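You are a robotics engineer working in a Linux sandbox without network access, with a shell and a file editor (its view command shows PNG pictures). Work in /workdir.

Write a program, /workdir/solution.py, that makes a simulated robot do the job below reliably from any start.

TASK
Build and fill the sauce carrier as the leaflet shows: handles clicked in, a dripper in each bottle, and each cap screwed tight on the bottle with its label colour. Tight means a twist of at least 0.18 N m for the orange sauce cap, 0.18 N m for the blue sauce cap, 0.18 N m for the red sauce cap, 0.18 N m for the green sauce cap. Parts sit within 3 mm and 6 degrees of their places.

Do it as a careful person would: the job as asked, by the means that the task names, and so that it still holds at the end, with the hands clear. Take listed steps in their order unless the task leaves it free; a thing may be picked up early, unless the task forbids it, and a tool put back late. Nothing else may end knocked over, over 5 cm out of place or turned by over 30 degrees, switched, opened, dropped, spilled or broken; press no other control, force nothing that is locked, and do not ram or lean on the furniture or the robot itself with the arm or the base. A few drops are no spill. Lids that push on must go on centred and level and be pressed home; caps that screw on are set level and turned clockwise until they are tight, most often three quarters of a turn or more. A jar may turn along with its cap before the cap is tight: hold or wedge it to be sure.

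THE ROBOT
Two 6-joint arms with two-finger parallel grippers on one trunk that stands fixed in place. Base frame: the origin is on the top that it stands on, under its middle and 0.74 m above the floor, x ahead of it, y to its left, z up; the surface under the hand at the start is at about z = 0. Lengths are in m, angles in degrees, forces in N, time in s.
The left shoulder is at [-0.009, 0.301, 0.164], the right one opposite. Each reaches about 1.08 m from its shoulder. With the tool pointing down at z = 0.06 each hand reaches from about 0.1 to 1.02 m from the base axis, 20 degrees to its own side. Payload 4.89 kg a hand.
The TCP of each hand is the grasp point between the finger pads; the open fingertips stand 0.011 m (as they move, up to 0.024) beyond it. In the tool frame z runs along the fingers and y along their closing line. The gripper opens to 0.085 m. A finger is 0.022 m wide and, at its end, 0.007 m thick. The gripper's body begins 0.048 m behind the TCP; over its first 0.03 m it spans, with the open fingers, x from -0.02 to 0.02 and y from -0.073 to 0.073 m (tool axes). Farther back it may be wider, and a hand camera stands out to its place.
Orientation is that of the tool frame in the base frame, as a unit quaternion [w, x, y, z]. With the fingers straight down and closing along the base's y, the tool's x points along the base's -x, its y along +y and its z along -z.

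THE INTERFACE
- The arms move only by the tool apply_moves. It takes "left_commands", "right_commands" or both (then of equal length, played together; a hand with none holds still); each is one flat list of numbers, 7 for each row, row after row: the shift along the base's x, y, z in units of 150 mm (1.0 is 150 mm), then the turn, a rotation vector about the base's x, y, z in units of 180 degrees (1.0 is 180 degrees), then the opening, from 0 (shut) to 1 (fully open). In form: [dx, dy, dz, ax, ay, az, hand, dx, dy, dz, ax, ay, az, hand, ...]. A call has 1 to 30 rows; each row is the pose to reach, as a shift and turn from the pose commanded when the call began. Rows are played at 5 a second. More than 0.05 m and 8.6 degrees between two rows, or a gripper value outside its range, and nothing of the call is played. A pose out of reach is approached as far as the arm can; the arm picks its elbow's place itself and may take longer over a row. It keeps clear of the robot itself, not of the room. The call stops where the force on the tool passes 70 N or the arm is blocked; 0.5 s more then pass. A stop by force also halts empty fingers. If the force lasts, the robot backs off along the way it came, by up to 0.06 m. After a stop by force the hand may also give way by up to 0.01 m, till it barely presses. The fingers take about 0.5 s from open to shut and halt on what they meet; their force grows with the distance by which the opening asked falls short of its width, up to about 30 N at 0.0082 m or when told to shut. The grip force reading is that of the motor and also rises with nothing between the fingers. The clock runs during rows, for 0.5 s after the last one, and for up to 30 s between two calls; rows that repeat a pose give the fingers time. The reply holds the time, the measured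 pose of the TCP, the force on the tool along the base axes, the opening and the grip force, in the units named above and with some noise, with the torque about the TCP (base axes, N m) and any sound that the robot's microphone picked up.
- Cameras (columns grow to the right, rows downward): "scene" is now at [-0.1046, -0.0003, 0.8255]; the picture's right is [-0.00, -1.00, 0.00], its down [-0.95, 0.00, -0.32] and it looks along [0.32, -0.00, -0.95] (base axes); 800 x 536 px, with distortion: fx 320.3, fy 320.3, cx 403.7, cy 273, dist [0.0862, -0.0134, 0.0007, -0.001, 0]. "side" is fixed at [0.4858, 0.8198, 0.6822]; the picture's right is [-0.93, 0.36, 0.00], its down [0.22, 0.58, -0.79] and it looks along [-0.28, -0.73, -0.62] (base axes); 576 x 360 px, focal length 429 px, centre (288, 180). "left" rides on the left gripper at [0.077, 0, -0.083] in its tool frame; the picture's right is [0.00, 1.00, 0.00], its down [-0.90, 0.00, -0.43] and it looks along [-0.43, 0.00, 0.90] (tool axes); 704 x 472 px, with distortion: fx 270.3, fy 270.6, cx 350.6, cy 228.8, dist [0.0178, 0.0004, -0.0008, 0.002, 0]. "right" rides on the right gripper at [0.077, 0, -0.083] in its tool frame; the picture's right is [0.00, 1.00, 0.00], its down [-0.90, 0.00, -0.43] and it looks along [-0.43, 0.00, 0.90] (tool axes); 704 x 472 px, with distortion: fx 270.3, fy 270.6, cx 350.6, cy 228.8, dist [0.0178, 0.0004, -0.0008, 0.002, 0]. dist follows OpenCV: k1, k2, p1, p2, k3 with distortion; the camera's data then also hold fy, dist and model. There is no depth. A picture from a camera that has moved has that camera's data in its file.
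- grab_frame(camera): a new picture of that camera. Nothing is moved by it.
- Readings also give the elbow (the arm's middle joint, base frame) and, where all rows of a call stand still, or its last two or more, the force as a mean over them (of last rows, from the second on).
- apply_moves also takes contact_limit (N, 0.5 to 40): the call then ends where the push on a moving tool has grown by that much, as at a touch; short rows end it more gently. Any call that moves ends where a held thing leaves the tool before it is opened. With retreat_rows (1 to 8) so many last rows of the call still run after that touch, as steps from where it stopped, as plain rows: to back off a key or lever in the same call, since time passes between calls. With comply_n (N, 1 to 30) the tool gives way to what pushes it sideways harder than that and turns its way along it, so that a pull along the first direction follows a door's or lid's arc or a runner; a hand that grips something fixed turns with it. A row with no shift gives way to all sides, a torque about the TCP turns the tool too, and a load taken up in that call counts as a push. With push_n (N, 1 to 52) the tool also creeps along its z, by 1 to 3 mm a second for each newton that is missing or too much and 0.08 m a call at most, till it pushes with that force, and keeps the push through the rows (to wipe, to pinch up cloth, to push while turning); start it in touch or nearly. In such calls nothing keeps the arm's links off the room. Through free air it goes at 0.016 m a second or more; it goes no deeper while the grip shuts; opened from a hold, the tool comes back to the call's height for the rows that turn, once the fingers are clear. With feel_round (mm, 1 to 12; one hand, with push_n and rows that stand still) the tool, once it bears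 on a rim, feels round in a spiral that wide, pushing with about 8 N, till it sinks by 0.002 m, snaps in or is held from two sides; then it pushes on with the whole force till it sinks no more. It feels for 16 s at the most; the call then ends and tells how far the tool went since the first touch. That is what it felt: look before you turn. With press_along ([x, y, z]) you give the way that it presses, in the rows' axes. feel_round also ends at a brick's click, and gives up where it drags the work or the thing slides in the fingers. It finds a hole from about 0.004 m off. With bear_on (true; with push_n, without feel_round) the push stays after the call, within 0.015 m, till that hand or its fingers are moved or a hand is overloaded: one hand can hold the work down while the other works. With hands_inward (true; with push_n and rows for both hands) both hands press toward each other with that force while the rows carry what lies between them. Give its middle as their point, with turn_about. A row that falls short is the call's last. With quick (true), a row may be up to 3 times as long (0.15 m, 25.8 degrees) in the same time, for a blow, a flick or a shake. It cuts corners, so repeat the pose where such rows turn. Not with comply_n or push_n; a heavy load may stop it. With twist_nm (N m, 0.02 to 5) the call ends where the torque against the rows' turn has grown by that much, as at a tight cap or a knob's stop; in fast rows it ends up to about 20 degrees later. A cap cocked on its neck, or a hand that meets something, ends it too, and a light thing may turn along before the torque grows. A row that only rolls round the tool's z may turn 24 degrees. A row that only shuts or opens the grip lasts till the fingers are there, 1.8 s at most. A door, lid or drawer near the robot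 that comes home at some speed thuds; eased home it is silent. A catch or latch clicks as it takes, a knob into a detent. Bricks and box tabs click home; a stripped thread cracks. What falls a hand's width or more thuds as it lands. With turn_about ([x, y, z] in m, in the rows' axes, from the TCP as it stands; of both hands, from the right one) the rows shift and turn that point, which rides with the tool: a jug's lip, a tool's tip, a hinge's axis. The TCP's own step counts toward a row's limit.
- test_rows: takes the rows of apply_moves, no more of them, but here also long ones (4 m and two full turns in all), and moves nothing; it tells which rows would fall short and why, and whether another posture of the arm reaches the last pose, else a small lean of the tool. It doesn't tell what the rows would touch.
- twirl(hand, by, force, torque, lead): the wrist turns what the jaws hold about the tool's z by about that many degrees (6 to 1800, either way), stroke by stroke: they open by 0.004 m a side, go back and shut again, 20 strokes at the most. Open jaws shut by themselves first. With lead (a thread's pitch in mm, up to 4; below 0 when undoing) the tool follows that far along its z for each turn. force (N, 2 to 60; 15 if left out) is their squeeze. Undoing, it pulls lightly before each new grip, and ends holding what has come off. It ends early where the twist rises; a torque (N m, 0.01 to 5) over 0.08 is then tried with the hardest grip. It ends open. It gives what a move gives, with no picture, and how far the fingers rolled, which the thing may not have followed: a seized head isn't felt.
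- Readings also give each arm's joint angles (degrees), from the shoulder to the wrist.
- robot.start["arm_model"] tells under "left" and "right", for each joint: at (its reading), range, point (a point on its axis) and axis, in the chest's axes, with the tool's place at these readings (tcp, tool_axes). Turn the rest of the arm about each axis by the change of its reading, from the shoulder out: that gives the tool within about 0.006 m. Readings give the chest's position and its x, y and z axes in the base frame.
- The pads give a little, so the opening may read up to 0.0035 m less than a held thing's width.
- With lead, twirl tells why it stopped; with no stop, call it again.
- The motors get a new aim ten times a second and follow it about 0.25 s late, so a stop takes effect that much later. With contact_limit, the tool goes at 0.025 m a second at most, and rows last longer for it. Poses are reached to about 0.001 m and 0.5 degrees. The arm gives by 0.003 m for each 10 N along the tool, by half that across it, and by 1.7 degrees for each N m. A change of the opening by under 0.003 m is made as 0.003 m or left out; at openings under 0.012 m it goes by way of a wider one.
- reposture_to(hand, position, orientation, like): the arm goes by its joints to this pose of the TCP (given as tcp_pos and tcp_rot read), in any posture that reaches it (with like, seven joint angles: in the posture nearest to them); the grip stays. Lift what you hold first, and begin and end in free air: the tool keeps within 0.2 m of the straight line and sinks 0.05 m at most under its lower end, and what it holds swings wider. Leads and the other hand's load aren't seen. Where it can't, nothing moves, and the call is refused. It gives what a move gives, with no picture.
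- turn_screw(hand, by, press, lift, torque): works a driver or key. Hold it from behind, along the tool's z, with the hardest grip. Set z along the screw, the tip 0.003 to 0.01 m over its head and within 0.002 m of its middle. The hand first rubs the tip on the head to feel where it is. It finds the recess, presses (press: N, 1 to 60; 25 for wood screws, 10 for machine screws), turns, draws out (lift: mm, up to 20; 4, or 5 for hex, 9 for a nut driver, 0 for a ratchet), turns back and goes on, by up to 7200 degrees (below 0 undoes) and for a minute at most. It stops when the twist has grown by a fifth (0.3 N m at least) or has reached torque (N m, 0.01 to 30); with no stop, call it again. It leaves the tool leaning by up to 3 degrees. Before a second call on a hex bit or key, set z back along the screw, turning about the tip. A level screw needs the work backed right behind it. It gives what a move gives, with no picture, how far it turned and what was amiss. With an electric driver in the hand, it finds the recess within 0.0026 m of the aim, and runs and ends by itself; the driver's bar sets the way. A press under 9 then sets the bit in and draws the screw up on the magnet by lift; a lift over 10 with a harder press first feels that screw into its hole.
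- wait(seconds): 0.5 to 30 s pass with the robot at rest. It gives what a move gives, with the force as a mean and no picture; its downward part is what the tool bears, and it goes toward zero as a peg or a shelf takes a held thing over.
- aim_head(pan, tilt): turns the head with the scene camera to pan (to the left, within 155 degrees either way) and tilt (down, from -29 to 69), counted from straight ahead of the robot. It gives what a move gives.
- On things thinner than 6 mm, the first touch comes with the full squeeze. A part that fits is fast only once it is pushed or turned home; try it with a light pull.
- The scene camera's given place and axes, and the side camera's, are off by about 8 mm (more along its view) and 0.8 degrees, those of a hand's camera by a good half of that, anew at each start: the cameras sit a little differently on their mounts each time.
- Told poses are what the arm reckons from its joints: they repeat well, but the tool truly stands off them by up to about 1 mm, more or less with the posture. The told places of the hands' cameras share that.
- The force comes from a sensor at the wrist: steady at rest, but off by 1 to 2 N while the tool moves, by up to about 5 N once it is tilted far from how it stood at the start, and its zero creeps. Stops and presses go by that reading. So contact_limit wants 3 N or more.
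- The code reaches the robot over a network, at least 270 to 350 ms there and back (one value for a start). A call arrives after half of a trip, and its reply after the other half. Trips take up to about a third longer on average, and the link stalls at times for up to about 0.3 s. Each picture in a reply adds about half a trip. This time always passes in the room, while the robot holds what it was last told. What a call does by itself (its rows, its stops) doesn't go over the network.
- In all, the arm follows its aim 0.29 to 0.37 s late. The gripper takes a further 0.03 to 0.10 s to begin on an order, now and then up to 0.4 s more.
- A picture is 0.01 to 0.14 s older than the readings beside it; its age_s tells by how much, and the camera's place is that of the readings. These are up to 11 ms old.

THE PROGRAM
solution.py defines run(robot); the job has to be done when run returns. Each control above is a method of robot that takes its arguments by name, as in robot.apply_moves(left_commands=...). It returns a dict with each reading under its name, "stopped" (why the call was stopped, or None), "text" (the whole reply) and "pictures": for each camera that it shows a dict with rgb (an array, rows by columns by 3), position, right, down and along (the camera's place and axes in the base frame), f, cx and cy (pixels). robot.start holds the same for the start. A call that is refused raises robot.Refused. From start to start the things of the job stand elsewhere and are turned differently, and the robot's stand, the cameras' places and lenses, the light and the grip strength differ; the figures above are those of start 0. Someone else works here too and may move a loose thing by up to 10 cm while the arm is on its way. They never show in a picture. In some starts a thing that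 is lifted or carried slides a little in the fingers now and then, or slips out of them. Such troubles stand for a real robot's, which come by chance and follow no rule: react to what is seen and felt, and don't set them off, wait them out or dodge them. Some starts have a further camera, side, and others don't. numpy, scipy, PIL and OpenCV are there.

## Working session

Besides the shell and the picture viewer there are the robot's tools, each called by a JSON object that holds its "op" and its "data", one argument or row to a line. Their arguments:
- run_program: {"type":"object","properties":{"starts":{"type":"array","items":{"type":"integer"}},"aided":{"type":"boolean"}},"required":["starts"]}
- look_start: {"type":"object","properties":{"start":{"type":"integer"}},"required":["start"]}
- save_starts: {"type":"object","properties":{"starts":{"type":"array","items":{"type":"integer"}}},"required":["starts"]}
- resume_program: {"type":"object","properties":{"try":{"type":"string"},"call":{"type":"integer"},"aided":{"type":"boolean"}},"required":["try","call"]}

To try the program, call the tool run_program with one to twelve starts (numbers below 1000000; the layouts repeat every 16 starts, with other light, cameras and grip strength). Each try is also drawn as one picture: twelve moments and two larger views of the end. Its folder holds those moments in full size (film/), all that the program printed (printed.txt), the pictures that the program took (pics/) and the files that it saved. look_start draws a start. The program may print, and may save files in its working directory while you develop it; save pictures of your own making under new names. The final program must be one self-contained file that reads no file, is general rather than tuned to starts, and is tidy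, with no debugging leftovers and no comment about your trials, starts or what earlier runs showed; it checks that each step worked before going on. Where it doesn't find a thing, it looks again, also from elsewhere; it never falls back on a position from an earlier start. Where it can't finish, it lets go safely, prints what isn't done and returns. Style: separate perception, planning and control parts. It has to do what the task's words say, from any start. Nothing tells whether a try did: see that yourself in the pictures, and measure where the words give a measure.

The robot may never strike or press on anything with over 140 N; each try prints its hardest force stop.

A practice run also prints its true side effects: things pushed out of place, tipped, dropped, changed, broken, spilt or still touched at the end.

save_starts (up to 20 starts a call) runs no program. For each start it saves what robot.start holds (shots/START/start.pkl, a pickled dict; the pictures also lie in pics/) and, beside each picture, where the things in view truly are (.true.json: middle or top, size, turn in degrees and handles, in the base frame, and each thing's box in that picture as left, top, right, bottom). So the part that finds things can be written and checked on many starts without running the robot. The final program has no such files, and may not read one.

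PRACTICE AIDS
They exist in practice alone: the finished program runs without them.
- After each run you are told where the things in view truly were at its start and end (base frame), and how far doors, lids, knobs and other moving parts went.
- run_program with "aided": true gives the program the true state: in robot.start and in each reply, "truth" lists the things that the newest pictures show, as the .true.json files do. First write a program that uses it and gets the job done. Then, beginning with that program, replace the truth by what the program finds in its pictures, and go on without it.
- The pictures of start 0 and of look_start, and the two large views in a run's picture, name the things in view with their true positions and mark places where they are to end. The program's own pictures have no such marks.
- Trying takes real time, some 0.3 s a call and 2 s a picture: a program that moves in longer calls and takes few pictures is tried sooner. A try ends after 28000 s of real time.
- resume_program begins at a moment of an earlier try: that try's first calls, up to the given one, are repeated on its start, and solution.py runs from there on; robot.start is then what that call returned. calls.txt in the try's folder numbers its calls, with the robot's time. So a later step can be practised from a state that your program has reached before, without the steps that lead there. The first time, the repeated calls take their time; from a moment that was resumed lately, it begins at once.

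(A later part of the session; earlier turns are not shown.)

```bash
cd /workdir; cat src/i_job.py
```

```text
# ======================================================================================
# Control: looking at things and handling them
# ======================================================================================

SOCKET_DEPTH = 0.018
SEARCH_ROUNDS = [np.r_[[0 * Z], circle(count) * radius * MM] for count, radius in ((4, 0.8), (6, 1.4), (8, 2.2))]


class Bench:
    """Both hands at work: they get about, look, pick things up and set them down."""

    def __init__(self, robot):
        readings = dict(robot.start)
        self.hands = {side: Hand(robot, readings, side) for side in SIDES}
        self.scene = Scene()
        self.planner = Planner(self.scene, {side: hand.linkage for side, hand in self.hands.items()},
                               lambda side: self.hands[side].posture)
        self.origin = None

    def go(self, hand, posture):
        """Brings an arm to a posture by a free way, with the other arm out of that way."""
        other = self.hands[OTHER[hand.side]]
        for arm, goal in (other, self.planner.parking(other.side)), (hand, posture):
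            if length((goal - arm.posture) * TRAVEL_WEIGHTS) > (0.03 if arm is other else 0.002):
                room = self.planner.room(arm.side, other_parked=False)
                route = room.route(arm.posture, goal, max(arm.width, arm.opening), arm.load_points)
                if route is None:
                    raise Setback(f"the {arm.side} arm has no free way")
                arm.follow(route)

    def view_from(self, hand):
        """A new picture by a hand's camera."""
        screens = [(shape_of(CAMERA_POLE), np.eye(4))]
        for arm in self.hands.values():
            capsules = arm.linkage.capsules(arm.posture[None])[0]
            screens += [(shape_of(capsules[:Linkage.ELBOW] if arm is hand else capsules), np.eye(4)),
                        (hand_shape(arm.width), arm.pose)]
        return View(hand.picture(), hand.pose @ hand.mount, tuple(screens))

    def look_at(self, hand, *things):
        """Measures the things and the hand's load from where the hand is."""
        view, places = self.view_from(hand), [thing.middle for thing in things]
        if hand.load:
            hand.load_pose = pose_in_hand(view, hand.load.kind, hand.pose, hand.load_pose)
            hand.load.pose = hand.pose @ hand.load_pose
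        self.scene.update(view)
        for thing, place in zip(things, places):
            if not self.scene.measure(view, thing) or length(thing.middle - place) > 0.015:
                raise Setback(f"the {thing.kind.name} is not where it was")
        return view

    def get_ready(self):
        """Draws the arms up and in, finds where their cameras sit and looks round their shoulders."""
        for hand in self.hands.values():
            heading, reach = hand.posture[:2]
            pictures = [hand.picture()]
            for posture in ((heading, reach, CRUISE, 0, 0, 0),
                            (heading, 0.36, CRUISE, 0, 0, 0),
                            (heading, 0.36, CRUISE, 0, 0, hand.linkage.outward * 100 * DEG)):
                hand.follow([np.array(posture)])
                pictures.append(hand.picture())
            hand.mount = measure_mount(pictures)
            self.look_at(hand)

    def find(self, *kinds):
        """Looks from one place after another till no thing of these kinds is lacking."""
        looks = []
        while self.scene.lacking(*kinds):
            lacking = self.scene.lacking(*kinds)
            if len(looks) == 20:
                raise Setback("it can't find: " + ", ".join(kind.name for kind in lacking))
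            target = self.planner.next_target(lacking, looks)
            hand = self.go_to_see(target, max(kind.viewing_distance for kind in lacking),
                                  [view.eye for view, _ in looks])
            looks.append((self.view_from(hand), target))
            self.scene.update(looks[-1][0], widen=0.02 * max(len(looks) - 6, 0))

    def go_to_see(self, target, nearest, earlier_eyes):
        for side, posture in self.planner.viewpoints(target, nearest, earlier_eyes)[:6]:
            try:
                self.go(self.hands[side], posture)
                return self.hands[side]
            except Setback as setback:
                print(f"Trying another viewpoint: {setback}.")
        raise Setback("no viewpoint can be reached")

    def stand_before(self, hand, thing, grip, opening):
        """Brings the hand to a little short of a grip on a thing, from where it can take a close look."""
        hand.opening = min(opening, FULLY_OPEN)
        self.go(hand, hand.posture_for(backed_off(thing.pose @ grip, STAND_OFF)))
        if abs(hand.width - hand.opening) > 3 * MM:
            hand.set_opening(opening)

    def grasp(self, thing, transfer):
        """Shuts the transfer's hand on a thing. Gives the thing's pose in the tool frame."""
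        hand, pinch = self.hands[transfer.side], transfer.pinch
        self.stand_before(hand, thing, transfer.grip, pinch.width * MM + FINGER_PLAY)
        self.look_at(hand, thing)
        hand.close_in(backed_off(thing.pose @ transfer.grip, 2 * MM * pinch.on_shoulder))
        if pinch.on_shoulder:
            hand.set_opening((pinch.width + 3.5) * MM)
            hand.touch_down(6 * MM)
            hand.glide(raised(hand.pose, -1.2 * MM))
        planned = inverse(transfer.grip)
        miss = difference(inverse(hand.pose) @ thing.pose, planned)
        if not hand.pinch(pinch.width * MM):
            self.scene.disbelieve(thing)
            raise Setback(f"the fingers did not close on the {thing.kind.name}")
        return nudged(planned, miss * [1, 0, not pinch.on_shoulder, 0, 1, 0])

    def pick_up(self, part, transfer):
        hand, pose_in_tool = self.hands[transfer.side], self.grasp(part, transfer)
        self.origin = part.pose, part.carrier
        hand.hold(part, pose_in_tool)
        hand.glide(raised(hand.pose, LIFT))
        return hand

    def hover_over(self, hand, goal, height):
        self.look_at(hand)
        self.go(hand, hand.posture_for(raised(goal @ inverse(hand.load_pose), height)))

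    @staticmethod
    def lower_load(hand, goal, height):
        """Lowers the load from a height above its goal. Tells at what height it bears, or None."""
        aim = goal @ inverse(hand.load_pose)
        if not hand.glide(raised(aim, height), CAREFUL, contact_limit=5):
            hand.settle_at(raised(aim, height))
            if not (hand.load.kind is SLAT and hand.ease_ends_in() or hand.touch_down(height + 0.016)):
                return None
        return hand.height - aim[2, 3]

    def slide_in(self, hand, goal, depth, slack, offsets):
        """Slides the load down a seat till it bears within `slack` of its goal.

        Where it bears on an edge, it is lifted and tried at the next offset. If none will do,
        it ends above the seat again and gives False.
        """
        height = depth
        hand.glide(raised(goal @ inverse(hand.load_pose), depth + 0.014), CAREFUL)
        for offset in offsets:
            height = self.lower_load(hand, shift(offset) @ goal, height + 3 * MM)
            if height is None:
                break
            if height < slack:
                return True
            hand.glide(raised(hand.pose, 3 * MM))
        hand.glide(raised(hand.pose, goal[2, 3] + depth + HOVER - hand.load.pose[2, 3]))
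        return False

    @staticmethod
    def release(hand, pose, state, carrier):
        part = hand.load
        hand.let_go()
        part.pose, part.state, part.carrier = pose, state, carrier
        hand.back_off()

    def set_down(self, hand, spot, carrier=None):
        """Stands the load on a free spot, or in a socket of the carrier."""
        self.hover_over(hand, spot, LIFT)
        self.look_at(hand)
        if not self.slide_in(hand, spot, SOCKET_DEPTH, 0.012, SEARCH_ROUNDS[1]):
            raise Setback(f"the {hand.load.kind.name} can't be set down")
        self.release(hand, spot, LOOSE, carrier)

    def recover(self):
        """Leaves both hands empty and clear of the things. A load goes back where it came from."""
        for hand in self.hands.values():
            if hand.load:
                self.set_down(hand, *self.origin)
            hand.withdraw()

    def stand_clear(self):
        """Lowers any load till it bears and lets go, and parks both arms."""
        for hand in sorted(self.hands.values(), key=lambda hand: not (hand.load or hand.among_things)):
            try:
                if hand.load:
                    hand.touch_down(hand.height)
                hand.withdraw()
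                self.go(hand, self.planner.parking(hand.side))
            except Setback as setback:
                print(f"The {hand.side} hand stays where it is: {setback}.")


# ======================================================================================
# Control: the job
# ======================================================================================

TIGHT_TWIST = 0.18
TIGHT_CAP_HEIGHT = 0.14
THREAD_ANGLE = 660 * DEG
HARD_PRESS = 51
SEATED = 2.5 * MM
ATTEMPTS = 5


class Job:
    """Builds the carrier step by step, as the leaflet shows."""

    def __init__(self, robot):
        self.bench = Bench(robot)
        self.hands, self.scene, self.planner = self.bench.hands, self.bench.scene, self.bench.planner
        self.fastenings = {CAP: (self.screw_on, self.centre), HANDLE: (self.click_in,)}
        self.parts_in = {}
        self.finished = set()
        self.approved_base = None

    @property
    def base(self):
        return self.scene.all_of(BASE)[0]

    def support_of(self, seat):
        """The thing that takes the seat's part."""
        if seat.kind in (DRIPPER, CAP):
            return next(part for other, part in self.parts_in.items()
                        if other.kind is BOTTLE and other.sauce == seat.sauce)
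        return self.base

    def goal_of(self, seat):
        goal, support = seat.pose_on(self.base.pose), self.support_of(seat)
        if support.kind is BOTTLE:
            goal[:2, 3] = support.pose[:2, 3]
        return goal

    # ---- bringing things ----

    def bring_base_within_reach(self):
        """Slides the base a little if the arms can't do all their work on it where it stands."""
        if self.approved_base and length(self.base.corners - self.approved_base.corners).max() < 0.015:
            return
        slide = None if self.planner.can_finish_on(self.base.pose) else self.planner.base_shift(self.base)
        if slide:
            hand = self.hands[slide.side]
            self.bench.grasp(self.base, slide)
            hand.glide(slide.goal @ slide.grip, CAREFUL, contact_limit=15)
            self.scene.move(self.base, slide.goal)
            hand.withdraw()
            self.bench.look_at(hand, self.base)
        self.approved_base = copy.copy(self.base)

    def insert(self, hand, seat, spin):
        part, support, depth = hand.load, self.support_of(seat), seat.depth * MM
        self.bench.hover_over(hand, self.goal_of(seat) @ spin, depth + HOVER)
        for offsets in SEARCH_ROUNDS:
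            self.bench.look_at(hand, support)
            goal = self.goal_of(seat) @ spin
            if self.bench.slide_in(hand, goal, depth, seat.slack * MM, offsets):
                felt_home = part.pose[2, 3] < goal[2, 3] + SEATED
                self.bench.release(hand, goal, FITTED, support)
                self.parts_in[seat] = part
                if seat.kind not in self.fastenings and felt_home and self.scene.measure(self.bench.view_from(hand), part):
                    self.finished.add(seat)
                return
        raise Setback(f"the {seat} does not go down into its place")

    def bring(self, seats):
        """Takes a part one move nearer to one of these seats."""
        self.bench.find(BASE, seats[0].kind)
        self.bring_base_within_reach()
        for seat, part in itertools.product(self.planner.in_order(seats, self.base), self.scene.besides()):
            goal = self.goal_of(seat)
            transfer = seat.takes(part) and self.planner.transfer(part, goal, seat.depth * MM + HOVER)
            if transfer:
                break
        else:
            raise Setback(f"no hand can bring the {seats[0]}")
        hand = self.bench.pick_up(part, transfer)
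        if transfer.goal is goal:
            self.insert(hand, seat, transfer.spin)
        else:
            self.bench.set_down(hand, transfer.goal @ transfer.spin)

    # ---- fastening ----

    def stand_over(self, cap):
        """Brings a hand over a cap. Gives the hand, its grip on the cap and the spins open to it."""
        plan = self.planner.turning(cap.top)
        if plan is None:
            raise Setback("no hand can turn the cap")
        hand, postures = self.hands[plan[0]], plan[1]
        grip = inverse(cap.pose) @ hand.linkage.poses(postures)[0]
        self.bench.stand_before(hand, cap, grip, CAP_WIDTH + FINGER_PLAY)
        self.scene.refer_to(self.bench.look_at(hand, cap), self.base)
        return hand, cap.pose @ grip, postures[:, 5]

    @staticmethod
    def pinch_cap(hand):
        if not hand.pinch(CAP_WIDTH):
            raise Setback("the fingers did not close on the cap")

    def screw_on(self, seat):
        """Runs a cap down its thread between the fingers, and tightens it."""
        cap = self.parts_in[seat]
        hand, grip, spins = self.stand_over(cap)
        if cap.pose[2, 3] > TIGHT_CAP_HEIGHT + MM:
            hand.close_in(grip)
            strokes = int(np.ceil(THREAD_ANGLE / np.ptp(spins) - 0.01))
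            for _ in range(strokes):
                self.pinch_cap(hand)
                hand.spin_to(spins[0] - THREAD_ANGLE / strokes, cap.top, push_n=8)
                point = np.r_[cap.top[:2], hand.height]
                hand.let_go()
                hand.spin_to(spins[0], point, 20 * DEG, quick=True)
        self.tighten(hand, cap, spins)

    @staticmethod
    def tighten(hand, cap, spins):
        """Turns a cap under pressing fingertips till they slip on it.

        The pressure wedges the bottle against the base, so that it can't turn along.
        """
        touch_height = TIGHT_CAP_HEIGHT + CAP.shape.bounds.high[2] + fingertip(0)
        hand.glide(shift(np.r_[cap.top[:2], touch_height + 0.012] - hand.pose[:3, 3]) @ hand.pose)
        hand.set_opening(0)
        idle = hand.twist
        if not hand.touch_down(0.017) or abs(hand.height - touch_height) > 2.5 * MM:
            raise Setback("the cap did not run down its thread")
        cap.pose[2, 3] = TIGHT_CAP_HEIGHT
        hand.press(HARD_PRESS)
        twists, given_way = [0], np.zeros(2)
        for spin in spins[3:27:3]:
            given_way += hand.pose[:2, 3] - cap.top[:2]
            hand.spin_to(spin, cap.top, 4 * DEG, push_n=HARD_PRESS, bear_on=True)
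            twists.append(hand.twist - idle)
            if sorted(twists)[-2] > 1.35 * TIGHT_TWIST:
                break
        hand.ease_off(given_way)
        hand.back_off()
        if sorted(twists)[-2] < 1.2 * TIGHT_TWIST:
            raise Setback(f"the cap took a twist of only {sorted(twists)[-2]:.2f} N m")

    def centre(self, seat):
        """Lifts a bottle by its cap back to the middle of its cell, if tightening has moved it."""
        cap = self.parts_in[seat]
        for _ in range(3):
            hand, grip, _ = self.stand_over(cap)
            self.support_of(seat).pose[:2, 3] = cap.top[:2]
            error = (seat.pose_on(self.base.pose)[:3, 3] - cap.top) * [1, 1, 0]
            if length(error) < 1.5 * MM:
                return
            hand.close_in(grip)
            self.pinch_cap(hand)
            hand.glide(raised(grip, 4 * MM))
            hand.settle_at(raised(shift(error) @ grip, 4 * MM))
            hand.touch_down(0.01)
            hand.withdraw()
        raise Setback("the bottle does not stay in the middle of its cell")

    def stand_to_press(self, part):
        """Brings shut fingers over a part. Gives the hand, and its pose on the part's top in the part's frame."""
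        plan = self.planner.pressing(part)
        if plan is None:
            raise Setback(f"no hand can press the {part.kind.name}")
        hand, grip = self.hands[plan[0]], inverse(part.pose) @ plan[1]
        self.bench.stand_before(hand, part, grip, 0)
        return hand, grip

    def feel_height(self, seat):
        """Makes sure, by a touch on its top, of a part that was not both felt and seen to go home."""
        part = self.parts_in[seat]
        hand, grip = self.stand_to_press(part)
        hand.close_in(raised(part.pose @ grip, 0.02))
        touched = hand.touch_down(0.026)
        excess = hand.height - (part.pose @ grip)[2, 3]
        hand.back_off()
        if not touched or excess > SEATED:
            part.pose, part.doubted = raised(part.pose, max(excess, 0)), not touched
            self.start_over(seat)

    def click_in(self, seat):
        handle = self.parts_in[seat]
        hand, grip = self.stand_to_press(handle)
        self.bench.look_at(hand, handle)
        hand.close_in(raised(handle.pose @ grip, 0.01))
        if not hand.touch_down(0.016):
            raise Setback("the fingers met no handle")
        hand.press(HARD_PRESS)
        hand.ease_off()
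        hand.back_off()
        if sum(hand.snaps_heard for hand in self.hands.values()) < sum(s.kind is HANDLE for s in self.parts_in):
            raise Setback("the handle did not click")

    def start_over(self, seat):
        """Counts a seat as empty again, so that its part is taken up and fitted anew."""
        print(f"The {seat} does not sit in its place.")
        part = self.parts_in.pop(seat)
        part.state, part.carrier = LOOSE, None if part.doubted else part.carrier

    # ---- the whole ----

    def persist(self, action, *arguments):
        """Does something, starting over after setbacks. True if it worked in the end."""
        for attempt in range(ATTEMPTS + 1):
            try:
                if attempt:
                    self.bench.recover()
                if attempt < ATTEMPTS:
                    action(*arguments)
                    return True
            except Setback as setback:
                print(f"Setback: {setback}.")
        return False

    def do_step(self, seats):
        """Fills the seats of one of the leaflet's steps. True if the next step can follow."""
        for _ in range(4 * len(seats)):
            empty = [seat for seat in seats if seat not in self.parts_in]
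            if not empty:
                return True
            if not self.persist(self.bring, empty):
                break
            for seat in (self.parts_in.keys() & empty) - self.finished:
                results = [self.persist(fasten, seat) for fasten in self.fastenings.get(seat.kind, [self.feel_height])]
                if all(results) and seat in self.parts_in:
                    self.finished.add(seat)
        return False

    def run(self):
        if self.persist(self.bench.get_ready) and self.persist(self.bench.find, *FIXTURES, BOTTLE, CAP, HANDLE):
            for step in LEAFLET_STEPS:
                if not self.do_step(step):
                    break
        self.bench.stand_clear()
        undone = [str(seat) for seat in SEATS if seat not in self.finished]
        print(f"Not done: {', '.join(undone)}." if undone else "The carrier is built and filled.")


def run(robot):
    Job(robot).run()
```

```bash
cd /workdir
cat src/e_finding.py
```

```text
# ======================================================================================
# Perception: finding things and keeping track of them
# ======================================================================================

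CLOSE_SUPPORT = 0.33
QUICK_SEARCH, THOROUGH_SEARCH = 1.2e5, 2e6


@lru_cache(maxsize=None)
def sketch_of(shape, direction):
    """About eighty outline points and their tangents, as seen from this direction."""
    points, tangents = shape.outline(shape.middle + 0.35 * unit(np.array(direction, float)))
    chosen = np.unique(np.linspace(0, len(points) - 1, 80).astype(int))
    return points[chosen], tangents[chosen]


def colour_share(view, kind, colours, poses):
    pixels = view.project(apply(poses, kind.skin * MM))
    return view.share(view.picture.has_colour(colours, pixels), pixels)


def rough_scores(view, kind, colours, poses, coarseness):
    """How well colours and edges agree with a thing in each of the poses."""
    scores = colour_share(view, kind, colours, poses)
    scores[scores < 0.55] = 0
    eyes = apply(inverse(poses), [view.eye])[:, 0]
    directions = np.round(3 * unit(eyes - kind.shape.middle))
    for direction in np.unique(directions[scores > 0], axis=0):
        alike = np.all(directions == direction, axis=1) & (scores > 0)
        scores[alike] *= view.share(*view.picture.rough_support(
            *sketch_of(kind.shape, tuple(direction)), inverse(view.pose) @ poses[alike], coarseness))
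    return scores


def likely_poses(view, kind, colours, rest, area, floor_at, effort):
    """Searches an area (middle, radius), coarse to fine, for things in one resting pose.

    The best poses come first. None come if it would take more than `effort` trials.
    """
    radius = length(apply(rest, kind.shape.corners)[:, :2]).max()
    on_end = abs(rest[2, 2]) > 0.99
    coarsest = int(np.clip(np.round(np.log2(radius / 0.02)), 1, 3))
    step = 2 * MM * 2 ** coarsest
    yaws = np.arange(0, 2 * np.pi / (len(kind.spins) if on_end else 1), step / radius)
    turns = not (kind.is_round and on_end)
    span = step * np.arange(-(area[1] // step), area[1] // step + 1)
    places = grid(span, span, [0]) + area[0] * [1, 1, 0]
    places = places[length(places - view.eye) < kind.sight]
    around = np.r_[0.2 * circle(4), 0.6 * circle(6)] * radius + apply(rest, kind.skin * MM)[:, 2].mean() * Z
    pixels = view.project(places[:, None] + around)
    places = places[view.share(view.picture.has_colour(colours, pixels), pixels) > 0]
    states = (places[:, None] + np.outer(yaws if turns else [0], Z)).reshape(-1, 3)
    for coarseness in range(coarsest, -1, -1):
        if not 0 < len(states) < effort:
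            return np.zeros((0, 4, 4))
        poses = standing(np.c_[states[:, :2], floor_at(states)], states[:, 2]) @ rest
        scores = np.concatenate([rough_scores(view, kind, colours, poses[first:first + 20000], coarseness)
                                 for first in range(0, len(poses), 20000)])
        kept = np.argsort(-scores)[:min(1000, np.sum(scores > 0.33 * kind.least_support[0]))]
        halves = np.array([-0.5, 0.5]) * MM * 2 ** coarseness
        states = (states[kept, None] + grid(halves, halves, halves / radius if turns else [0])).reshape(-1, 3)
    return poses[kept]


def distinct(poses, points, gap, count):
    """The first few poses that put the points at least `gap` from where the earlier ones do."""
    chosen = []
    while len(poses) and len(chosen) < count:
        chosen.append(poses[0])
        poses = poses[length(apply(poses, points) - apply(poses[0], points)).max(axis=1) > gap]
    return chosen


def tint_of(view, points):
    """The logarithms of red over green and of green over blue at these points."""
    levels = np.log(sample(view.picture.rgb, view.project(points)) + 10)
    return np.median(-np.diff(levels, axis=1), axis=0)


def sighting(view, kind, pose, expected=False):
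    """The thing that the view shows at about this pose, or None. Less will do where it is expected."""
    lying = bool(abs(pose[2, 2]) < 0.99)
    least_support = kind.least_support[lying] * (0.72 if expected else 1)
    yaw_sigma = 3 * DEG if lying or not kind.is_round else 0
    to_camera = inverse(view.pose)
    pose = nudged(pose, fit_edges([(view, kind.shape)], lambda step: [to_camera @ nudged(pose, step)],
                                  [5 * MM, 5 * MM, 0, 0, 0, yaw_sigma], (2.5, 1.4, 0.8)))
    match = EdgeMatch(view, kind.shape, pose, 1)
    skin = apply(pose, kind.skin * MM)
    skin = skin[view.shows(skin)]
    if (match.support < least_support or match.in_sight < kind.least_in_sight or len(skin) < 2
            or view.picture.has_colour(kind.colours, view.project(skin)).mean() < 0.5):
        return None
    return Thing(kind, pose, (tint_of(view, skin),), match.support, match.weights.sum())


def best_sighting(view, kind, poses):
    seen = [sighting(view, kind, pose) for pose in poses]
    return max(filter(None, seen), key=lambda thing: thing.support, default=None)


def fit_together(views, things, motion, sigma, spreads_px):
    """Refines the level motion that lays the things, as one body, onto the edges in their views.

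    Gives the support and the motion.
    """
    pivot = shift(things[0].middle)
    turns = not (things[0].kind.is_round and things[0].upright)

    def moved(step):
        return nudged(pivot, step) @ inverse(pivot) @ motion

    pairs = [(view, thing.kind.shape) for view, thing in zip(views, things)]
    motion = moved(fit_edges(pairs, lambda step: inverse(views[0].pose) @ moved(step) @ [t.pose for t in things],
                             sigma * np.array([1, 1, 0, 0, 0, 10 * turns]), spreads_px))
    return support_of([EdgeMatch(*pair, motion @ thing.pose, 1.2) for pair, thing in zip(pairs, things)]), motion


def pose_in_hand(view, kind, tool_pose, expected):
    """The held part's pose in the tool frame, as the hand's camera shows it.

    The part may have slid down or tilted between the pads, and a handle's round legs may have
    twisted there. Each of these has to show clearly.
    """
    shape = kind.shape if kind.shape.cones else kind.shape.crosswise
    to_camera, pads = inverse(view.pose) @ tool_pose, shift(0.018 * Z)
    sigmas = [0.25 * MM, 0.4 * MM, 0.4 * MM, 0, 1.5 * DEG, 2.5 * DEG * (kind is HANDLE)]

    def slipped(slip):
        return nudged(pads, slip) @ inverse(pads) @ expected

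    def fitted(slide, tilt):
        slip = np.r_[-slide * tool_pose[2, :3], tilt * Y]
        step = fit_edges([(view, shape)], lambda step: [to_camera @ slipped(slip + step)], sigmas,
                         (3, 2, 1.2) if kind is HANDLE else (2, 1.2))
        support = EdgeMatch(view, shape, tool_pose @ slipped(slip + step), 1).mean_support
        slip[4:] += step[4:] * [bool(tilt) or abs(step[4]) > 2.5 * DEG, abs(step[5]) > 0.8 * DEG]
        return support - 0.14 * bool(slide) - 0.18 * bool(tilt), slip

    fits = [fitted(slide, 0) for slide in np.arange(0, 18, 1.5) * MM]
    fits += [fitted(0, sign * tilt) for tilt in np.arange(4, 21, 4) * DEG for sign in (1, -1)]
    return slipped(max(fits, key=lambda fit: fit[0])[1])


def face_plate_forward(view, base):
    """Turns the base's pose so that its brass plate is on its -y side. False if no plate shows."""
    plate = grid(np.linspace(-35, 35, 9), (-43, -40), [13]) * MM
    strips = [apply(base.pose, plate * [1, sign, 1]) for sign in (1, -1)]
    front, back = (np.median(sample(view.picture.rgb, view.project(strip))[:, 1]) for strip in strips)
    if back > front:
        base.pose = base.pose @ turn(np.pi * Z)
    return min(view.shows(strip).mean() for strip in strips) > 0.8 and max(front, back) > 1.2 * min(front, back)


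class Scene:
    """What is known of the things on the table. `phantoms` are sightings that a grasp belied."""

    def __init__(self):
        self.things, self.phantoms = [], []

    def all_of(self, *kinds):
        return [thing for thing in self.things if thing.kind in kinds]

    def sure_of(self, *kinds):
        return [thing for thing in self.all_of(*kinds) if not thing.doubted]

    def besides(self, *things):
        return [thing for thing in self.things if not thing.doubted and thing not in things]

    def riders_of(self, carrier):
        return [thing for thing in self.things if thing.carrier is carrier]

    def missing(self, *kinds):
        return [kind for kind in kinds if len(self.sure_of(kind)) < kind.count]

    def lacking(self, *kinds):
        """The missing kinds that hold up the work: where parts are all alike, one at hand will do."""
        return [kind for kind in self.missing(*kinds)
                if kind.tints or not any(thing.state == LOOSE for thing in self.sure_of(kind))]

    def floor_at(self, places):
        heights = np.zeros(len(places))
        for tray in self.all_of(*TRAYS):
            local = apply(inverse(tray.pose), places * [1, 1, 0] + TRAY_FLOOR * Z)
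            heights[tray.kind.shape.bounds.distance(local) < 0] = TRAY_FLOOR
        return heights

    def move(self, thing, pose):
        """Notes a thing's new pose. What it carries goes along with it."""
        for rider in self.riders_of(thing):
            self.move(rider, pose @ inverse(thing.pose) @ rider.pose)
        thing.pose = pose

    def sockets_for(self, kind):
        """The poses of the tray's sockets for this kind that hold nothing known."""
        poses = [tray.pose @ standing([x * MM, y * MM, TRAY_FLOOR], yaw * DEG)
                 for tray in self.all_of(kind.tray) for x, y, yaw in kind.sockets]
        return [pose for pose in poses if not any(map(Thing(kind, pose).overlaps, self.sure_of(kind)))]

    def haunts(self, kind):
        """The areas (middle, radius) where missing things of this kind are most likely."""
        return ([(thing.middle, 0.13) for thing in self.all_of(kind) if thing.doubted]
                + [(tray.middle, 0.16) for tray in self.all_of(kind.tray)])

    def update(self, view, widen=0.0):
        """Checks the loose things that the view should show, and searches it for missing ones."""
        for kind in KINDS:
            for thing in self.all_of(kind):
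                if thing.state == LOOSE and not thing.carrier:
                    self.check(view, thing)
            self._tell_sauces_apart(kind)
            if self.missing(kind):
                self._seek(view, kind, widen)

    def check(self, view, thing):
        """Corrects the pose of a thing that stands free, or marks it as doubted."""
        view, kind = view.past(self.besides(thing)), thing.kind
        distance = length(thing.middle - view.eye)
        in_sight = EdgeMatch(view, kind.shape, thing.pose, 1).in_sight if distance < kind.sight else 0
        if in_sight < kind.least_in_sight:
            return
        sunk = (kind in PARTS) * (self.floor_at(thing.middle[None])[0] - thing.corners[:, 2].min())
        seen = sighting(view, kind, raised(thing.pose, sunk), expected=not thing.doubted)
        if seen is None:
            thing.doubted |= kind in PARTS and distance < 0.8 * kind.sight and in_sight > kind.least_in_sight + 0.15
            return
        if abs(sunk) > MM or seen.extent * seen.support > 0.85 * thing.extent * thing.support:
            self.move(thing, seen.pose)
            thing.extent, thing.support = seen.extent, seen.support
        thing.tints += seen.tints
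        thing.doubted = False

    def measure(self, view, thing):
        """Corrects a thing's pose from a close look. False if it is not there.

        Parts that sit snugly in a carrier have many edges that look alike, so they and the
        carrier are first fitted as one.
        """
        whole = thing.carrier if thing.carrier and thing.kind.sockets else thing
        group = [whole] + [rider for rider in self.riders_of(whole) if rider.kind.sockets and not rider.doubted]
        views = [view.past(self.besides(member)) for member in group]
        fits = [fit_together(views, group, shift(offset), 4 * MM, (2.5, 1.4, 0.8))
                for offset in np.r_[[0 * Z], circle(4) * 3 * MM]]
        support, motion = max(fits, key=lambda fit: fit[0] - 10 * length(apply(fit[1], thing.middle) - thing.middle))
        own_support, own_motion = fit_together([view.past(self.besides(thing))], [thing], motion, 0.5 * MM, (1.2, 0.8))
        if (support if thing is whole else own_support) < CLOSE_SUPPORT:
            thing.doubted = thing.state == LOOSE and not self.riders_of(thing)
            return False
        own_pose = own_motion @ thing.pose
        self.move(whole, motion @ whole.pose)
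        self.move(thing, own_pose)
        thing.doubted = False
        return True

    def refer_to(self, view, carrier):
        """Measures a carrier anew, leaving the things that stand loosely in it where they were seen."""
        loose = [(rider, rider.pose) for rider in self.riders_of(carrier) if not rider.kind.sockets]
        self.measure(view, carrier)
        for rider, pose in loose:
            self.move(rider, pose)

    def disbelieve(self, thing):
        """Notes that the fingers found nothing where this thing was seen."""
        self.phantoms.append(Thing(thing.kind, thing.pose))
        thing.doubted = True

    def _seek(self, view, kind, widen):
        for socket in self.sockets_for(kind):
            seen = sighting(view.past(self.besides()), kind, socket, expected=True)
            if seen and length(seen.pose[:3, 3] - socket[:3, 3]) < 5 * MM:
                seen.pose, seen.carrier = socket, self.all_of(kind.tray)[0]
                self._add(seen)
        if widen or not kind.sockets or any(thing.doubted for thing in self.all_of(kind)):
            for middle, radius in self.haunts(kind):
                self._search(view, kind, (middle, radius + widen), THOROUGH_SEARCH)
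        if kind.tray is None:
            self._search(view, kind, (view.eye, kind.sight), THOROUGH_SEARCH if widen else QUICK_SEARCH)
        if not self.missing(*TRAYS) and not self.all_of(LEAFLET):
            corners = np.vstack([tray.corners for tray in self.all_of(*TRAYS)])
            behind_trays = [corners[:, 0].max() + 0.015, (corners[:, 1].min() + corners[:, 1].max()) / 2, 0]
            self.things.append(Thing(LEAFLET, shift(behind_trays)))

    def _search(self, view, kind, area, effort):
        floor_at = self.floor_at if kind in PARTS else lambda places: np.zeros(len(places))
        found = {thing.sauce for thing in self.sure_of(kind)}
        palettes = [([colour for colour, sauce in zip(kind.colours, SAUCES) if sauce not in found], effort)]
        palettes += [([colour], effort / 5) for colour, sauce in zip(kind.colours, SAUCES) if sauce in found]
        for rest, (colours, trials) in itertools.product(kind.resting_poses, palettes):
            if not self.missing(kind):
                return
            clear_view = view.past(self.besides())
            poses = likely_poses(clear_view, kind, colours, rest, area, floor_at, trials)
            seen = []
            for spot in distinct(poses, [kind.shape.middle], 0.02, kind.count + 2):
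                nearby = poses[length(apply(poses - spot, [kind.shape.middle])[:, 0]) <= 0.02]
                tries = distinct(nearby, kind.shape.bounds.corners, 4 * MM, 3)
                seen.append(best_sighting(clear_view, kind, tries))
            for thing in sorted(filter(None, seen), key=lambda thing: -thing.support):
                if kind is not BASE or face_plate_forward(clear_view, thing):
                    self._add(thing)

    def _add(self, new):
        rivals = self.besides() if new.kind in PARTS else self.sure_of(*FIXTURES)
        if (not self.missing(new.kind) or any(new.overlaps(thing) for thing in rivals if thing is not new.carrier)
                or sum(old.kind is new.kind and length(old.middle - new.middle) < 0.008 for old in self.phantoms) > 1):
            return
        alike = self.all_of(new.kind)
        stale = [thing for thing in alike if thing.doubted]
        if len(alike) == new.kind.count or any(new.overlaps(thing) for thing in stale):
            old = min(stale, key=lambda thing: length(thing.middle - new.middle))
            self.move(old, new.pose)
            vars(old).update(vars(new))
        else:
            self.things.append(new)
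        self._tell_sauces_apart(new.kind)

    def _tell_sauces_apart(self, kind):
        """Gives the loose things of a kind the sauces that are left, so that their tints agree best."""
        things = [thing for thing in self.sure_of(kind) if thing.state == LOOSE]
        taken = [thing.sauce for thing in self.sure_of(kind) if thing.state != LOOSE]
        if kind.tints and things:
            unlike = cdist([np.median(thing.tints, axis=0) for thing in things], kind.tints, "sqeuclidean")
            for row, column in zip(*linear_sum_assignment(unlike + 100 * np.isin(SAUCES, taken))):
                things[row].sauce = SAUCES[column]
```

```bash
cd /workdir; cat src/c_kit.py
```

```text
# ======================================================================================
# The kit and the hand
# ======================================================================================

def mirrored(spans_list, axis):
    """The boxes and their mirror images along one axis."""
    flipped = [[(-high, -low) if index == axis else (low, high)
                for index, (low, high) in enumerate(spans)] for spans in spans_list]
    return list(spans_list) + flipped


def base_shape():
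    end = [[(119.3, 137.3), (-45, 45), (12, 72)], [(112.1, 119.3), (-26.9, 26.9), (12, 72)]]
    end += mirrored([[(112.1, 119.3), (34.4, 45), (12, 72)]], 1)
    shape = Shape(2.5).boxes([[(-137.3, 137.3), (-48, 48), (0, 12)]] + mirrored(end, 0))
    for hole in grid((-128.4, 128.4), (-28.1, 28.1), [0]):
        shape.rings([(72, 3.5)], shift(hole * MM))
    return shape


def slat_shape():
    teeth = mirrored([[(3.6, 53.4), (-3, 3), (0, 55)], [(60.6, 118), (-3, 3), (0, 55)]], 0)
    return Shape(1.5).boxes([[(-118, 118), (-3, 3), (0, 30)]] + teeth)


def divider_shape():
    hooks = mirrored([[(34.3, 40), (-2.5, 2.5), (20, 30)]], 0)
    return Shape(1.25).boxes([[(-40, 40), (-2.5, 2.5), (30, 56)],
                              [(-26.5, 26.5), (-2.5, 2.5), (0, 30)]] + hooks)


def handle_shape():
    grip, across = [(-15.4, 7.4), (15.4, 7.4)], shift(66.5 * MM * Z) @ turn(X * 90 * DEG)
    shape = Shape().lathe(grip, across).rings(grip, across)
    wire = np.array([(0, 28.1, 0), (0, 28.1, 55), (0, 26.6, 60.8), (0, 22.4, 65), (0, 16, 66.5)])
    for half in wire, wire * [1, -1, 1]:
        for start, step in zip(half, np.diff(half, axis=0)):
            frame = shift(start * MM) @ turn(-X * np.arctan2(step[1], step[2]))
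            shape.lathe([(0, 2.9), (length(step), 2.9)], frame)
    return shape


def bottle_shape():
    profile = [(0, 22.6), (18, 22.6), (42, 21.6), (58, 23.2), (82, 23.2), (100, 17.8),
               (120, 10), (130, 10), (130, 10.9), (142, 10.9)]
    return Shape().lathe(profile).rings([(0, 22.6), (82, 23.2), (142, 10.9), (142, 7.4)])


def dripper_shape():
    profile = [(0, 6.75), (9.3, 6.75), (9.3, 10.1), (12, 10.1), (12, 6.15), (22, 6.15)]
    return Shape(1).lathe(profile).rings([(0, 6.75), (12, 10.1), (22, 6.15), (22, 1.7)])


def cap_shape():
    profile = [(0, 14.65), (30, 14.65)]
    return Shape(1.5).lathe(profile).rings(profile)


def tray_shape(half_x, half_y, racks=()):
    shape = Shape(5).boxes(racks)
    floor = [[(-half_x, half_x), (-half_y, half_y), (0, 4)]]
    rims = mirrored([[(half_x - 4, half_x), (-half_y, half_y), (4, 12)]], 0)
    rims += mirrored([[(-half_x, half_x), (half_y - 4, half_y), (4, 12)]], 1)
    for x, y in (half_x, half_y), (-half_x, -half_y):
        shape.lines([(x, -0.88 * y, 12), (x, 0.88 * y, 12)])
        shape.lines([(-0.9 * x, y, 12), (0.9 * x, y, 12)])
    return shape.boxes(floor + rims, creases=False)


def leaflet_shape():
    """The room that the leaning leaflet takes, with its origin in the middle of its lower edge."""
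    return Shape().boxes([[(0, 10), (-225, 225), (0, 305)]], turn(Y * 30 * DEG), creases=False)


@dataclass(frozen=True)
class Pinch:
    """A way to hold a part, in millimetres and degrees.

    The pads meet the part `width` apart, on either side of `point`, along `closing`. The
    fingertips reach `bite` beyond that point. The hand may lean by any of the `leans`.
    With `on_shoulder`, the fingertips rest on a shoulder of the part, so that it can't tilt.
    """
    point: tuple
    width: float
    bite: float
    leans: tuple
    closing: tuple = (0, 1, 0)
    on_shoulder: bool = False


@dataclass(eq=False)
class Kind:
    """What things of one sort have in common.

    `skin` lists points of the surface (mm) that show one of the `colours`, and `tints` tell
    the sauces apart. `rests` are the turns (degrees) from upright in which it can lie, rising, and
    `spins` the turns about its own z that change nothing. Things that are hard to spot are first
    sought on their `tray`, which may have `sockets` for them (x, y in mm, yaw in degrees). A thing
    counts as seen with `least_in_sight` of its outline in sight, and `least_support` (upright, lying) of that on edges.
    The first of the `pinches` is the one to fit it with; the others serve to stand it up.
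    """
    name: str
    count: int
    shape: Shape
    colours: tuple = ()
    skin: np.ndarray = None
    tints: tuple = ()
    rests: tuple = ((0, 0, 0),)
    spins: tuple = (0, 180)
    tray: "Kind" = None
    sockets: tuple = ()
    viewing_distance: float = 0.24
    least_in_sight: float = 0.6
    least_support: tuple = ()
    pinches: tuple = ()

    @property
    def is_round(self):
        return len(self.spins) > 2

    @property
    def sight(self):
        """How far a camera can make out such a thing."""
        return 2.2 * self.viewing_distance

    @cached_property
    def resting_poses(self):
        """One pose for each way of lying, on a floor at z = 0 with the middle over the origin."""
        turns = turn(np.array(self.rests) * DEG) @ shift(-self.shape.middle)
        return shift(-apply(turns, self.shape.corners).min(axis=1) * Z) @ turns


def band(radius, *heights):
    return np.vstack([circle(6) * radius + Z * height for height in heights])


ANY_SPIN = tuple(range(0, 360, 15))
SAUCES = ("orange", "blue", "red", "green")
RACKS = [[(50, 131.5), (-126, 126), (4, 18.5)], [(-12, 12), (-120, 120), (4, 18)],
         [(-95, -64.5), (-110, 110), (4, 22)]]
TRAY_FLOOR = 4 * MM
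CAP_WIDTH = 29.7 * MM
LOOSE, HELD, FITTED = "loose", "held", "fitted"

LEAFLET = Kind("leaflet", 1, leaflet_shape())
BLUE_TRAY = Kind("blue tray", 1, tray_shape(147.5, 133, RACKS), ("slate",),
                 grid((-125, -40, 30), np.linspace(-110, 110, 6), [4]), spins=(0,), least_support=(0.58,))
WHITE_TRAY = Kind("white tray", 1, tray_shape(149, 120.5), ("white",),
                  grid(np.linspace(-130, 130, 5), np.linspace(-105, 105, 4), [4]),
                  least_in_sight=0.7, least_support=(0.68,))
BASE = Kind("base", 1, base_shape(), ("walnut",),
            np.r_[grid((-90, -30, 30, 90), (-20, 20), [12]), grid((-128, 128), (-40, 0, 40), [72])],
            least_in_sight=0.45, least_support=(0.58,),
            pinches=(Pinch((124.7, 0, 60), 25.2, 14, (0, 15), closing=(1, 0, 0)),))
SLAT = Kind("slat", 2, slat_shape(), ("wood",), grid((-105, -80, -30, 30, 80, 105), [0], (35, 54)),
            rests=((0, 0, 0), (90, 0, 0)), tray=BLUE_TRAY, sockets=((62, 0, 90), (120, 0, 90)),
            least_in_sight=0.45, least_support=(0.45, 0.45),
            pinches=(Pinch((0, 0, 44), 6, 12, (0, 15, 30)),))
DIVIDER = Kind("divider", 3, divider_shape(), ("wood",), grid((-30, -10, 10, 30), [0], (36, 55)),
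               rests=((0, 0, 0), (90, 0, 0)), tray=BLUE_TRAY,
               sockets=((0, -88, 90), (0, 0, 90), (0, 88, 90)),
               least_in_sight=0.45, least_support=(0.52, 0.52),
               pinches=(Pinch((0, 0, 47), 5, 10, (0, 15, 30)),))
HANDLE = Kind("handle", 2, handle_shape(), ("red",),
              apply(turn(X * 90 * DEG), band(4, -11, 11)) + 66.5 * Z,
              rests=((0, 0, 0), (0, 86, 0)), tray=BLUE_TRAY, sockets=((-80, -60, 0), (-80, 60, 0)),
              least_support=(0.48, 0.45), pinches=(Pinch((0, 0, 52), 62, 9, (0, 15, 30, 45, 60)),))
BOTTLE = Kind("bottle", 4, bottle_shape(), ("orange", "white", "red", "green"),
              np.r_[band(16, 15), band(16, 92), band(11, 106)],
              tints=((0.33, 0.36), (0.06, 0.13), (0.78, 0.5), (0.02, 0.48)),
              rests=((0, 0, 0), (0, 90, 0)), spins=ANY_SPIN, least_in_sight=0.7, least_support=(0.48, 0.51),
              pinches=(Pinch((0, 0, 135), 22.4, 13, (0, 15, 30)),
                       Pinch((0, 0, 66), 46.4, 14, (30, 45, 60, 90, 115))))
DRIPPER = Kind("dripper", 4, dripper_shape(), ("white",), np.r_[band(8, 12), band(4.5, 22)],
               rests=((0, 0, 0), (0, 70, 0), (0, 110, 0)), spins=ANY_SPIN,
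               tray=WHITE_TRAY, viewing_distance=0.14, least_in_sight=0.8, least_support=(0.36, 0.42),
               pinches=(Pinch((0, 0, 18), 12.5, 6.2, (0,), on_shoulder=True),
                        Pinch((0, 0, 10.7), 20.2, 3, (35, 60, 90, 120)),
                        Pinch((0, 0, 6), 20.2, 3, (90,)), Pinch((0, 0, 15.5), 20.2, 3, (90,))))
CAP = Kind("cap", 4, cap_shape(), SAUCES, np.r_[band(10, 8), band(10, 28)],
           tints=((0.46, 0.54), (-0.3, -0.32), (1.0, 0.17), (-0.32, 0.38)),
           rests=((0, 0, 0), (0, 90, 0)), spins=ANY_SPIN, least_in_sight=0.7, least_support=(0.6, 0.71),
           pinches=(Pinch((0, 0, 20), 29.7, 8, (0, 15, 30, 45, 60)),))
TRAYS = (BLUE_TRAY, WHITE_TRAY)
FIXTURES = TRAYS + (BASE,)
PARTS = (BOTTLE, CAP, HANDLE, SLAT, DIVIDER, DRIPPER)
KINDS = FIXTURES + PARTS


@dataclass(eq=False)
class Thing:
    """One thing, as last seen.

    `extent` tells how much outline that sighting rested on, and `tints` holds the tints of all
    sightings. A thing that sits in a socket or a seat has a `carrier`, and goes along with it.
    """
    kind: Kind
    pose: np.ndarray
    tints: tuple = ()
    support: float = 0.0
    extent: float = 0.0
    sauce: str = ""
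    doubted: bool = False
    state: str = LOOSE
    carrier: "Thing" = None

    @property
    def upright(self):
        return self.pose[2, 2] > 0.99

    @property
    def middle(self):
        return apply(self.pose, self.kind.shape.middle)

    @property
    def top(self):
        return apply(self.pose, self.kind.shape.bounds.high * Z)

    @property
    def corners(self):
        return apply(self.pose, self.kind.shape.corners)

    def distance(self, points):
        return self.kind.shape.distance(apply(inverse(self.pose), points))

    def overlaps(self, other):
        return any(a.distance(apply(b.pose, b.kind.shape.cores)).min() < -MM
                   for a, b in ((self, other), (other, self)))


def fingertip(width):
    """How far the fingertips stand beyond the TCP at this opening."""
    return -0.0328 + np.sqrt(0.0572 ** 2 - (width / 2 - 0.0057) ** 2)


def hand_shape(width):
    """The fingers, their links and the palm in the tool frame."""
    gap, tip = width / 2 / MM, fingertip(width) / MM
    finger = [[(-11, 11), (gap, gap + 7), (tip - 37.5, tip)],
              [(-7.5, 7.5), (gap + 7, gap + 13), (tip - 37.5, tip - 6)],
              [(-14, 14), (gap, gap + 32), (tip - 55, tip - 37.5)],
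              [(-19, 19), (max(gap * 0.6, 5), 72), (-90, tip - 55)]]
    return Shape(50).boxes(mirrored(finger, 1) + [[(-20, 20), (-45, 45), (-90, -54)]])


def open_fingers():
    """The edges of the fully open fingers that a hand's camera sees."""
    shape = Shape(1.5)
    for chain in ([(10.54, 49.82, -25), (10.62, 49.75, -10)],
                  [(10.81, 49.48, -1), (10.74, 49.45, 6)],
                  [(10.05, 48.91, 8.63), (10.05, 42.74, 8.57)],
                  [(6, 42.85, 10.9), (-6, 42.85, 10.9)],
                  [(-11.28, 42.98, 5), (-11.48, 43.07, -25)],
                  [(9.17, 28.03, -50.98), (8.88, 19.59, -60.48)],
                  [(11.22, 74.8, -46.08), (11.88, 74.36, -38.16)],
                  [(8.18, 65.77, -34.24), (8.33, 60.65, -32.52)]):
        shape.lines(chain).lines(np.array(chain) * [1, -1, 1])
    return shape


OPEN_FINGERS = open_fingers()
CAMERA_HOUSINGS = Shape().boxes([[(60, 98), (-21, 21), (-120, -78)], [(-55, -33), (-20, 20), (-125, -80)]],
                                creases=False)
FULLY_OPEN = 0.085
SIDES = ("left", "right")
OTHER = {"left": "right", "right": "left"}
```

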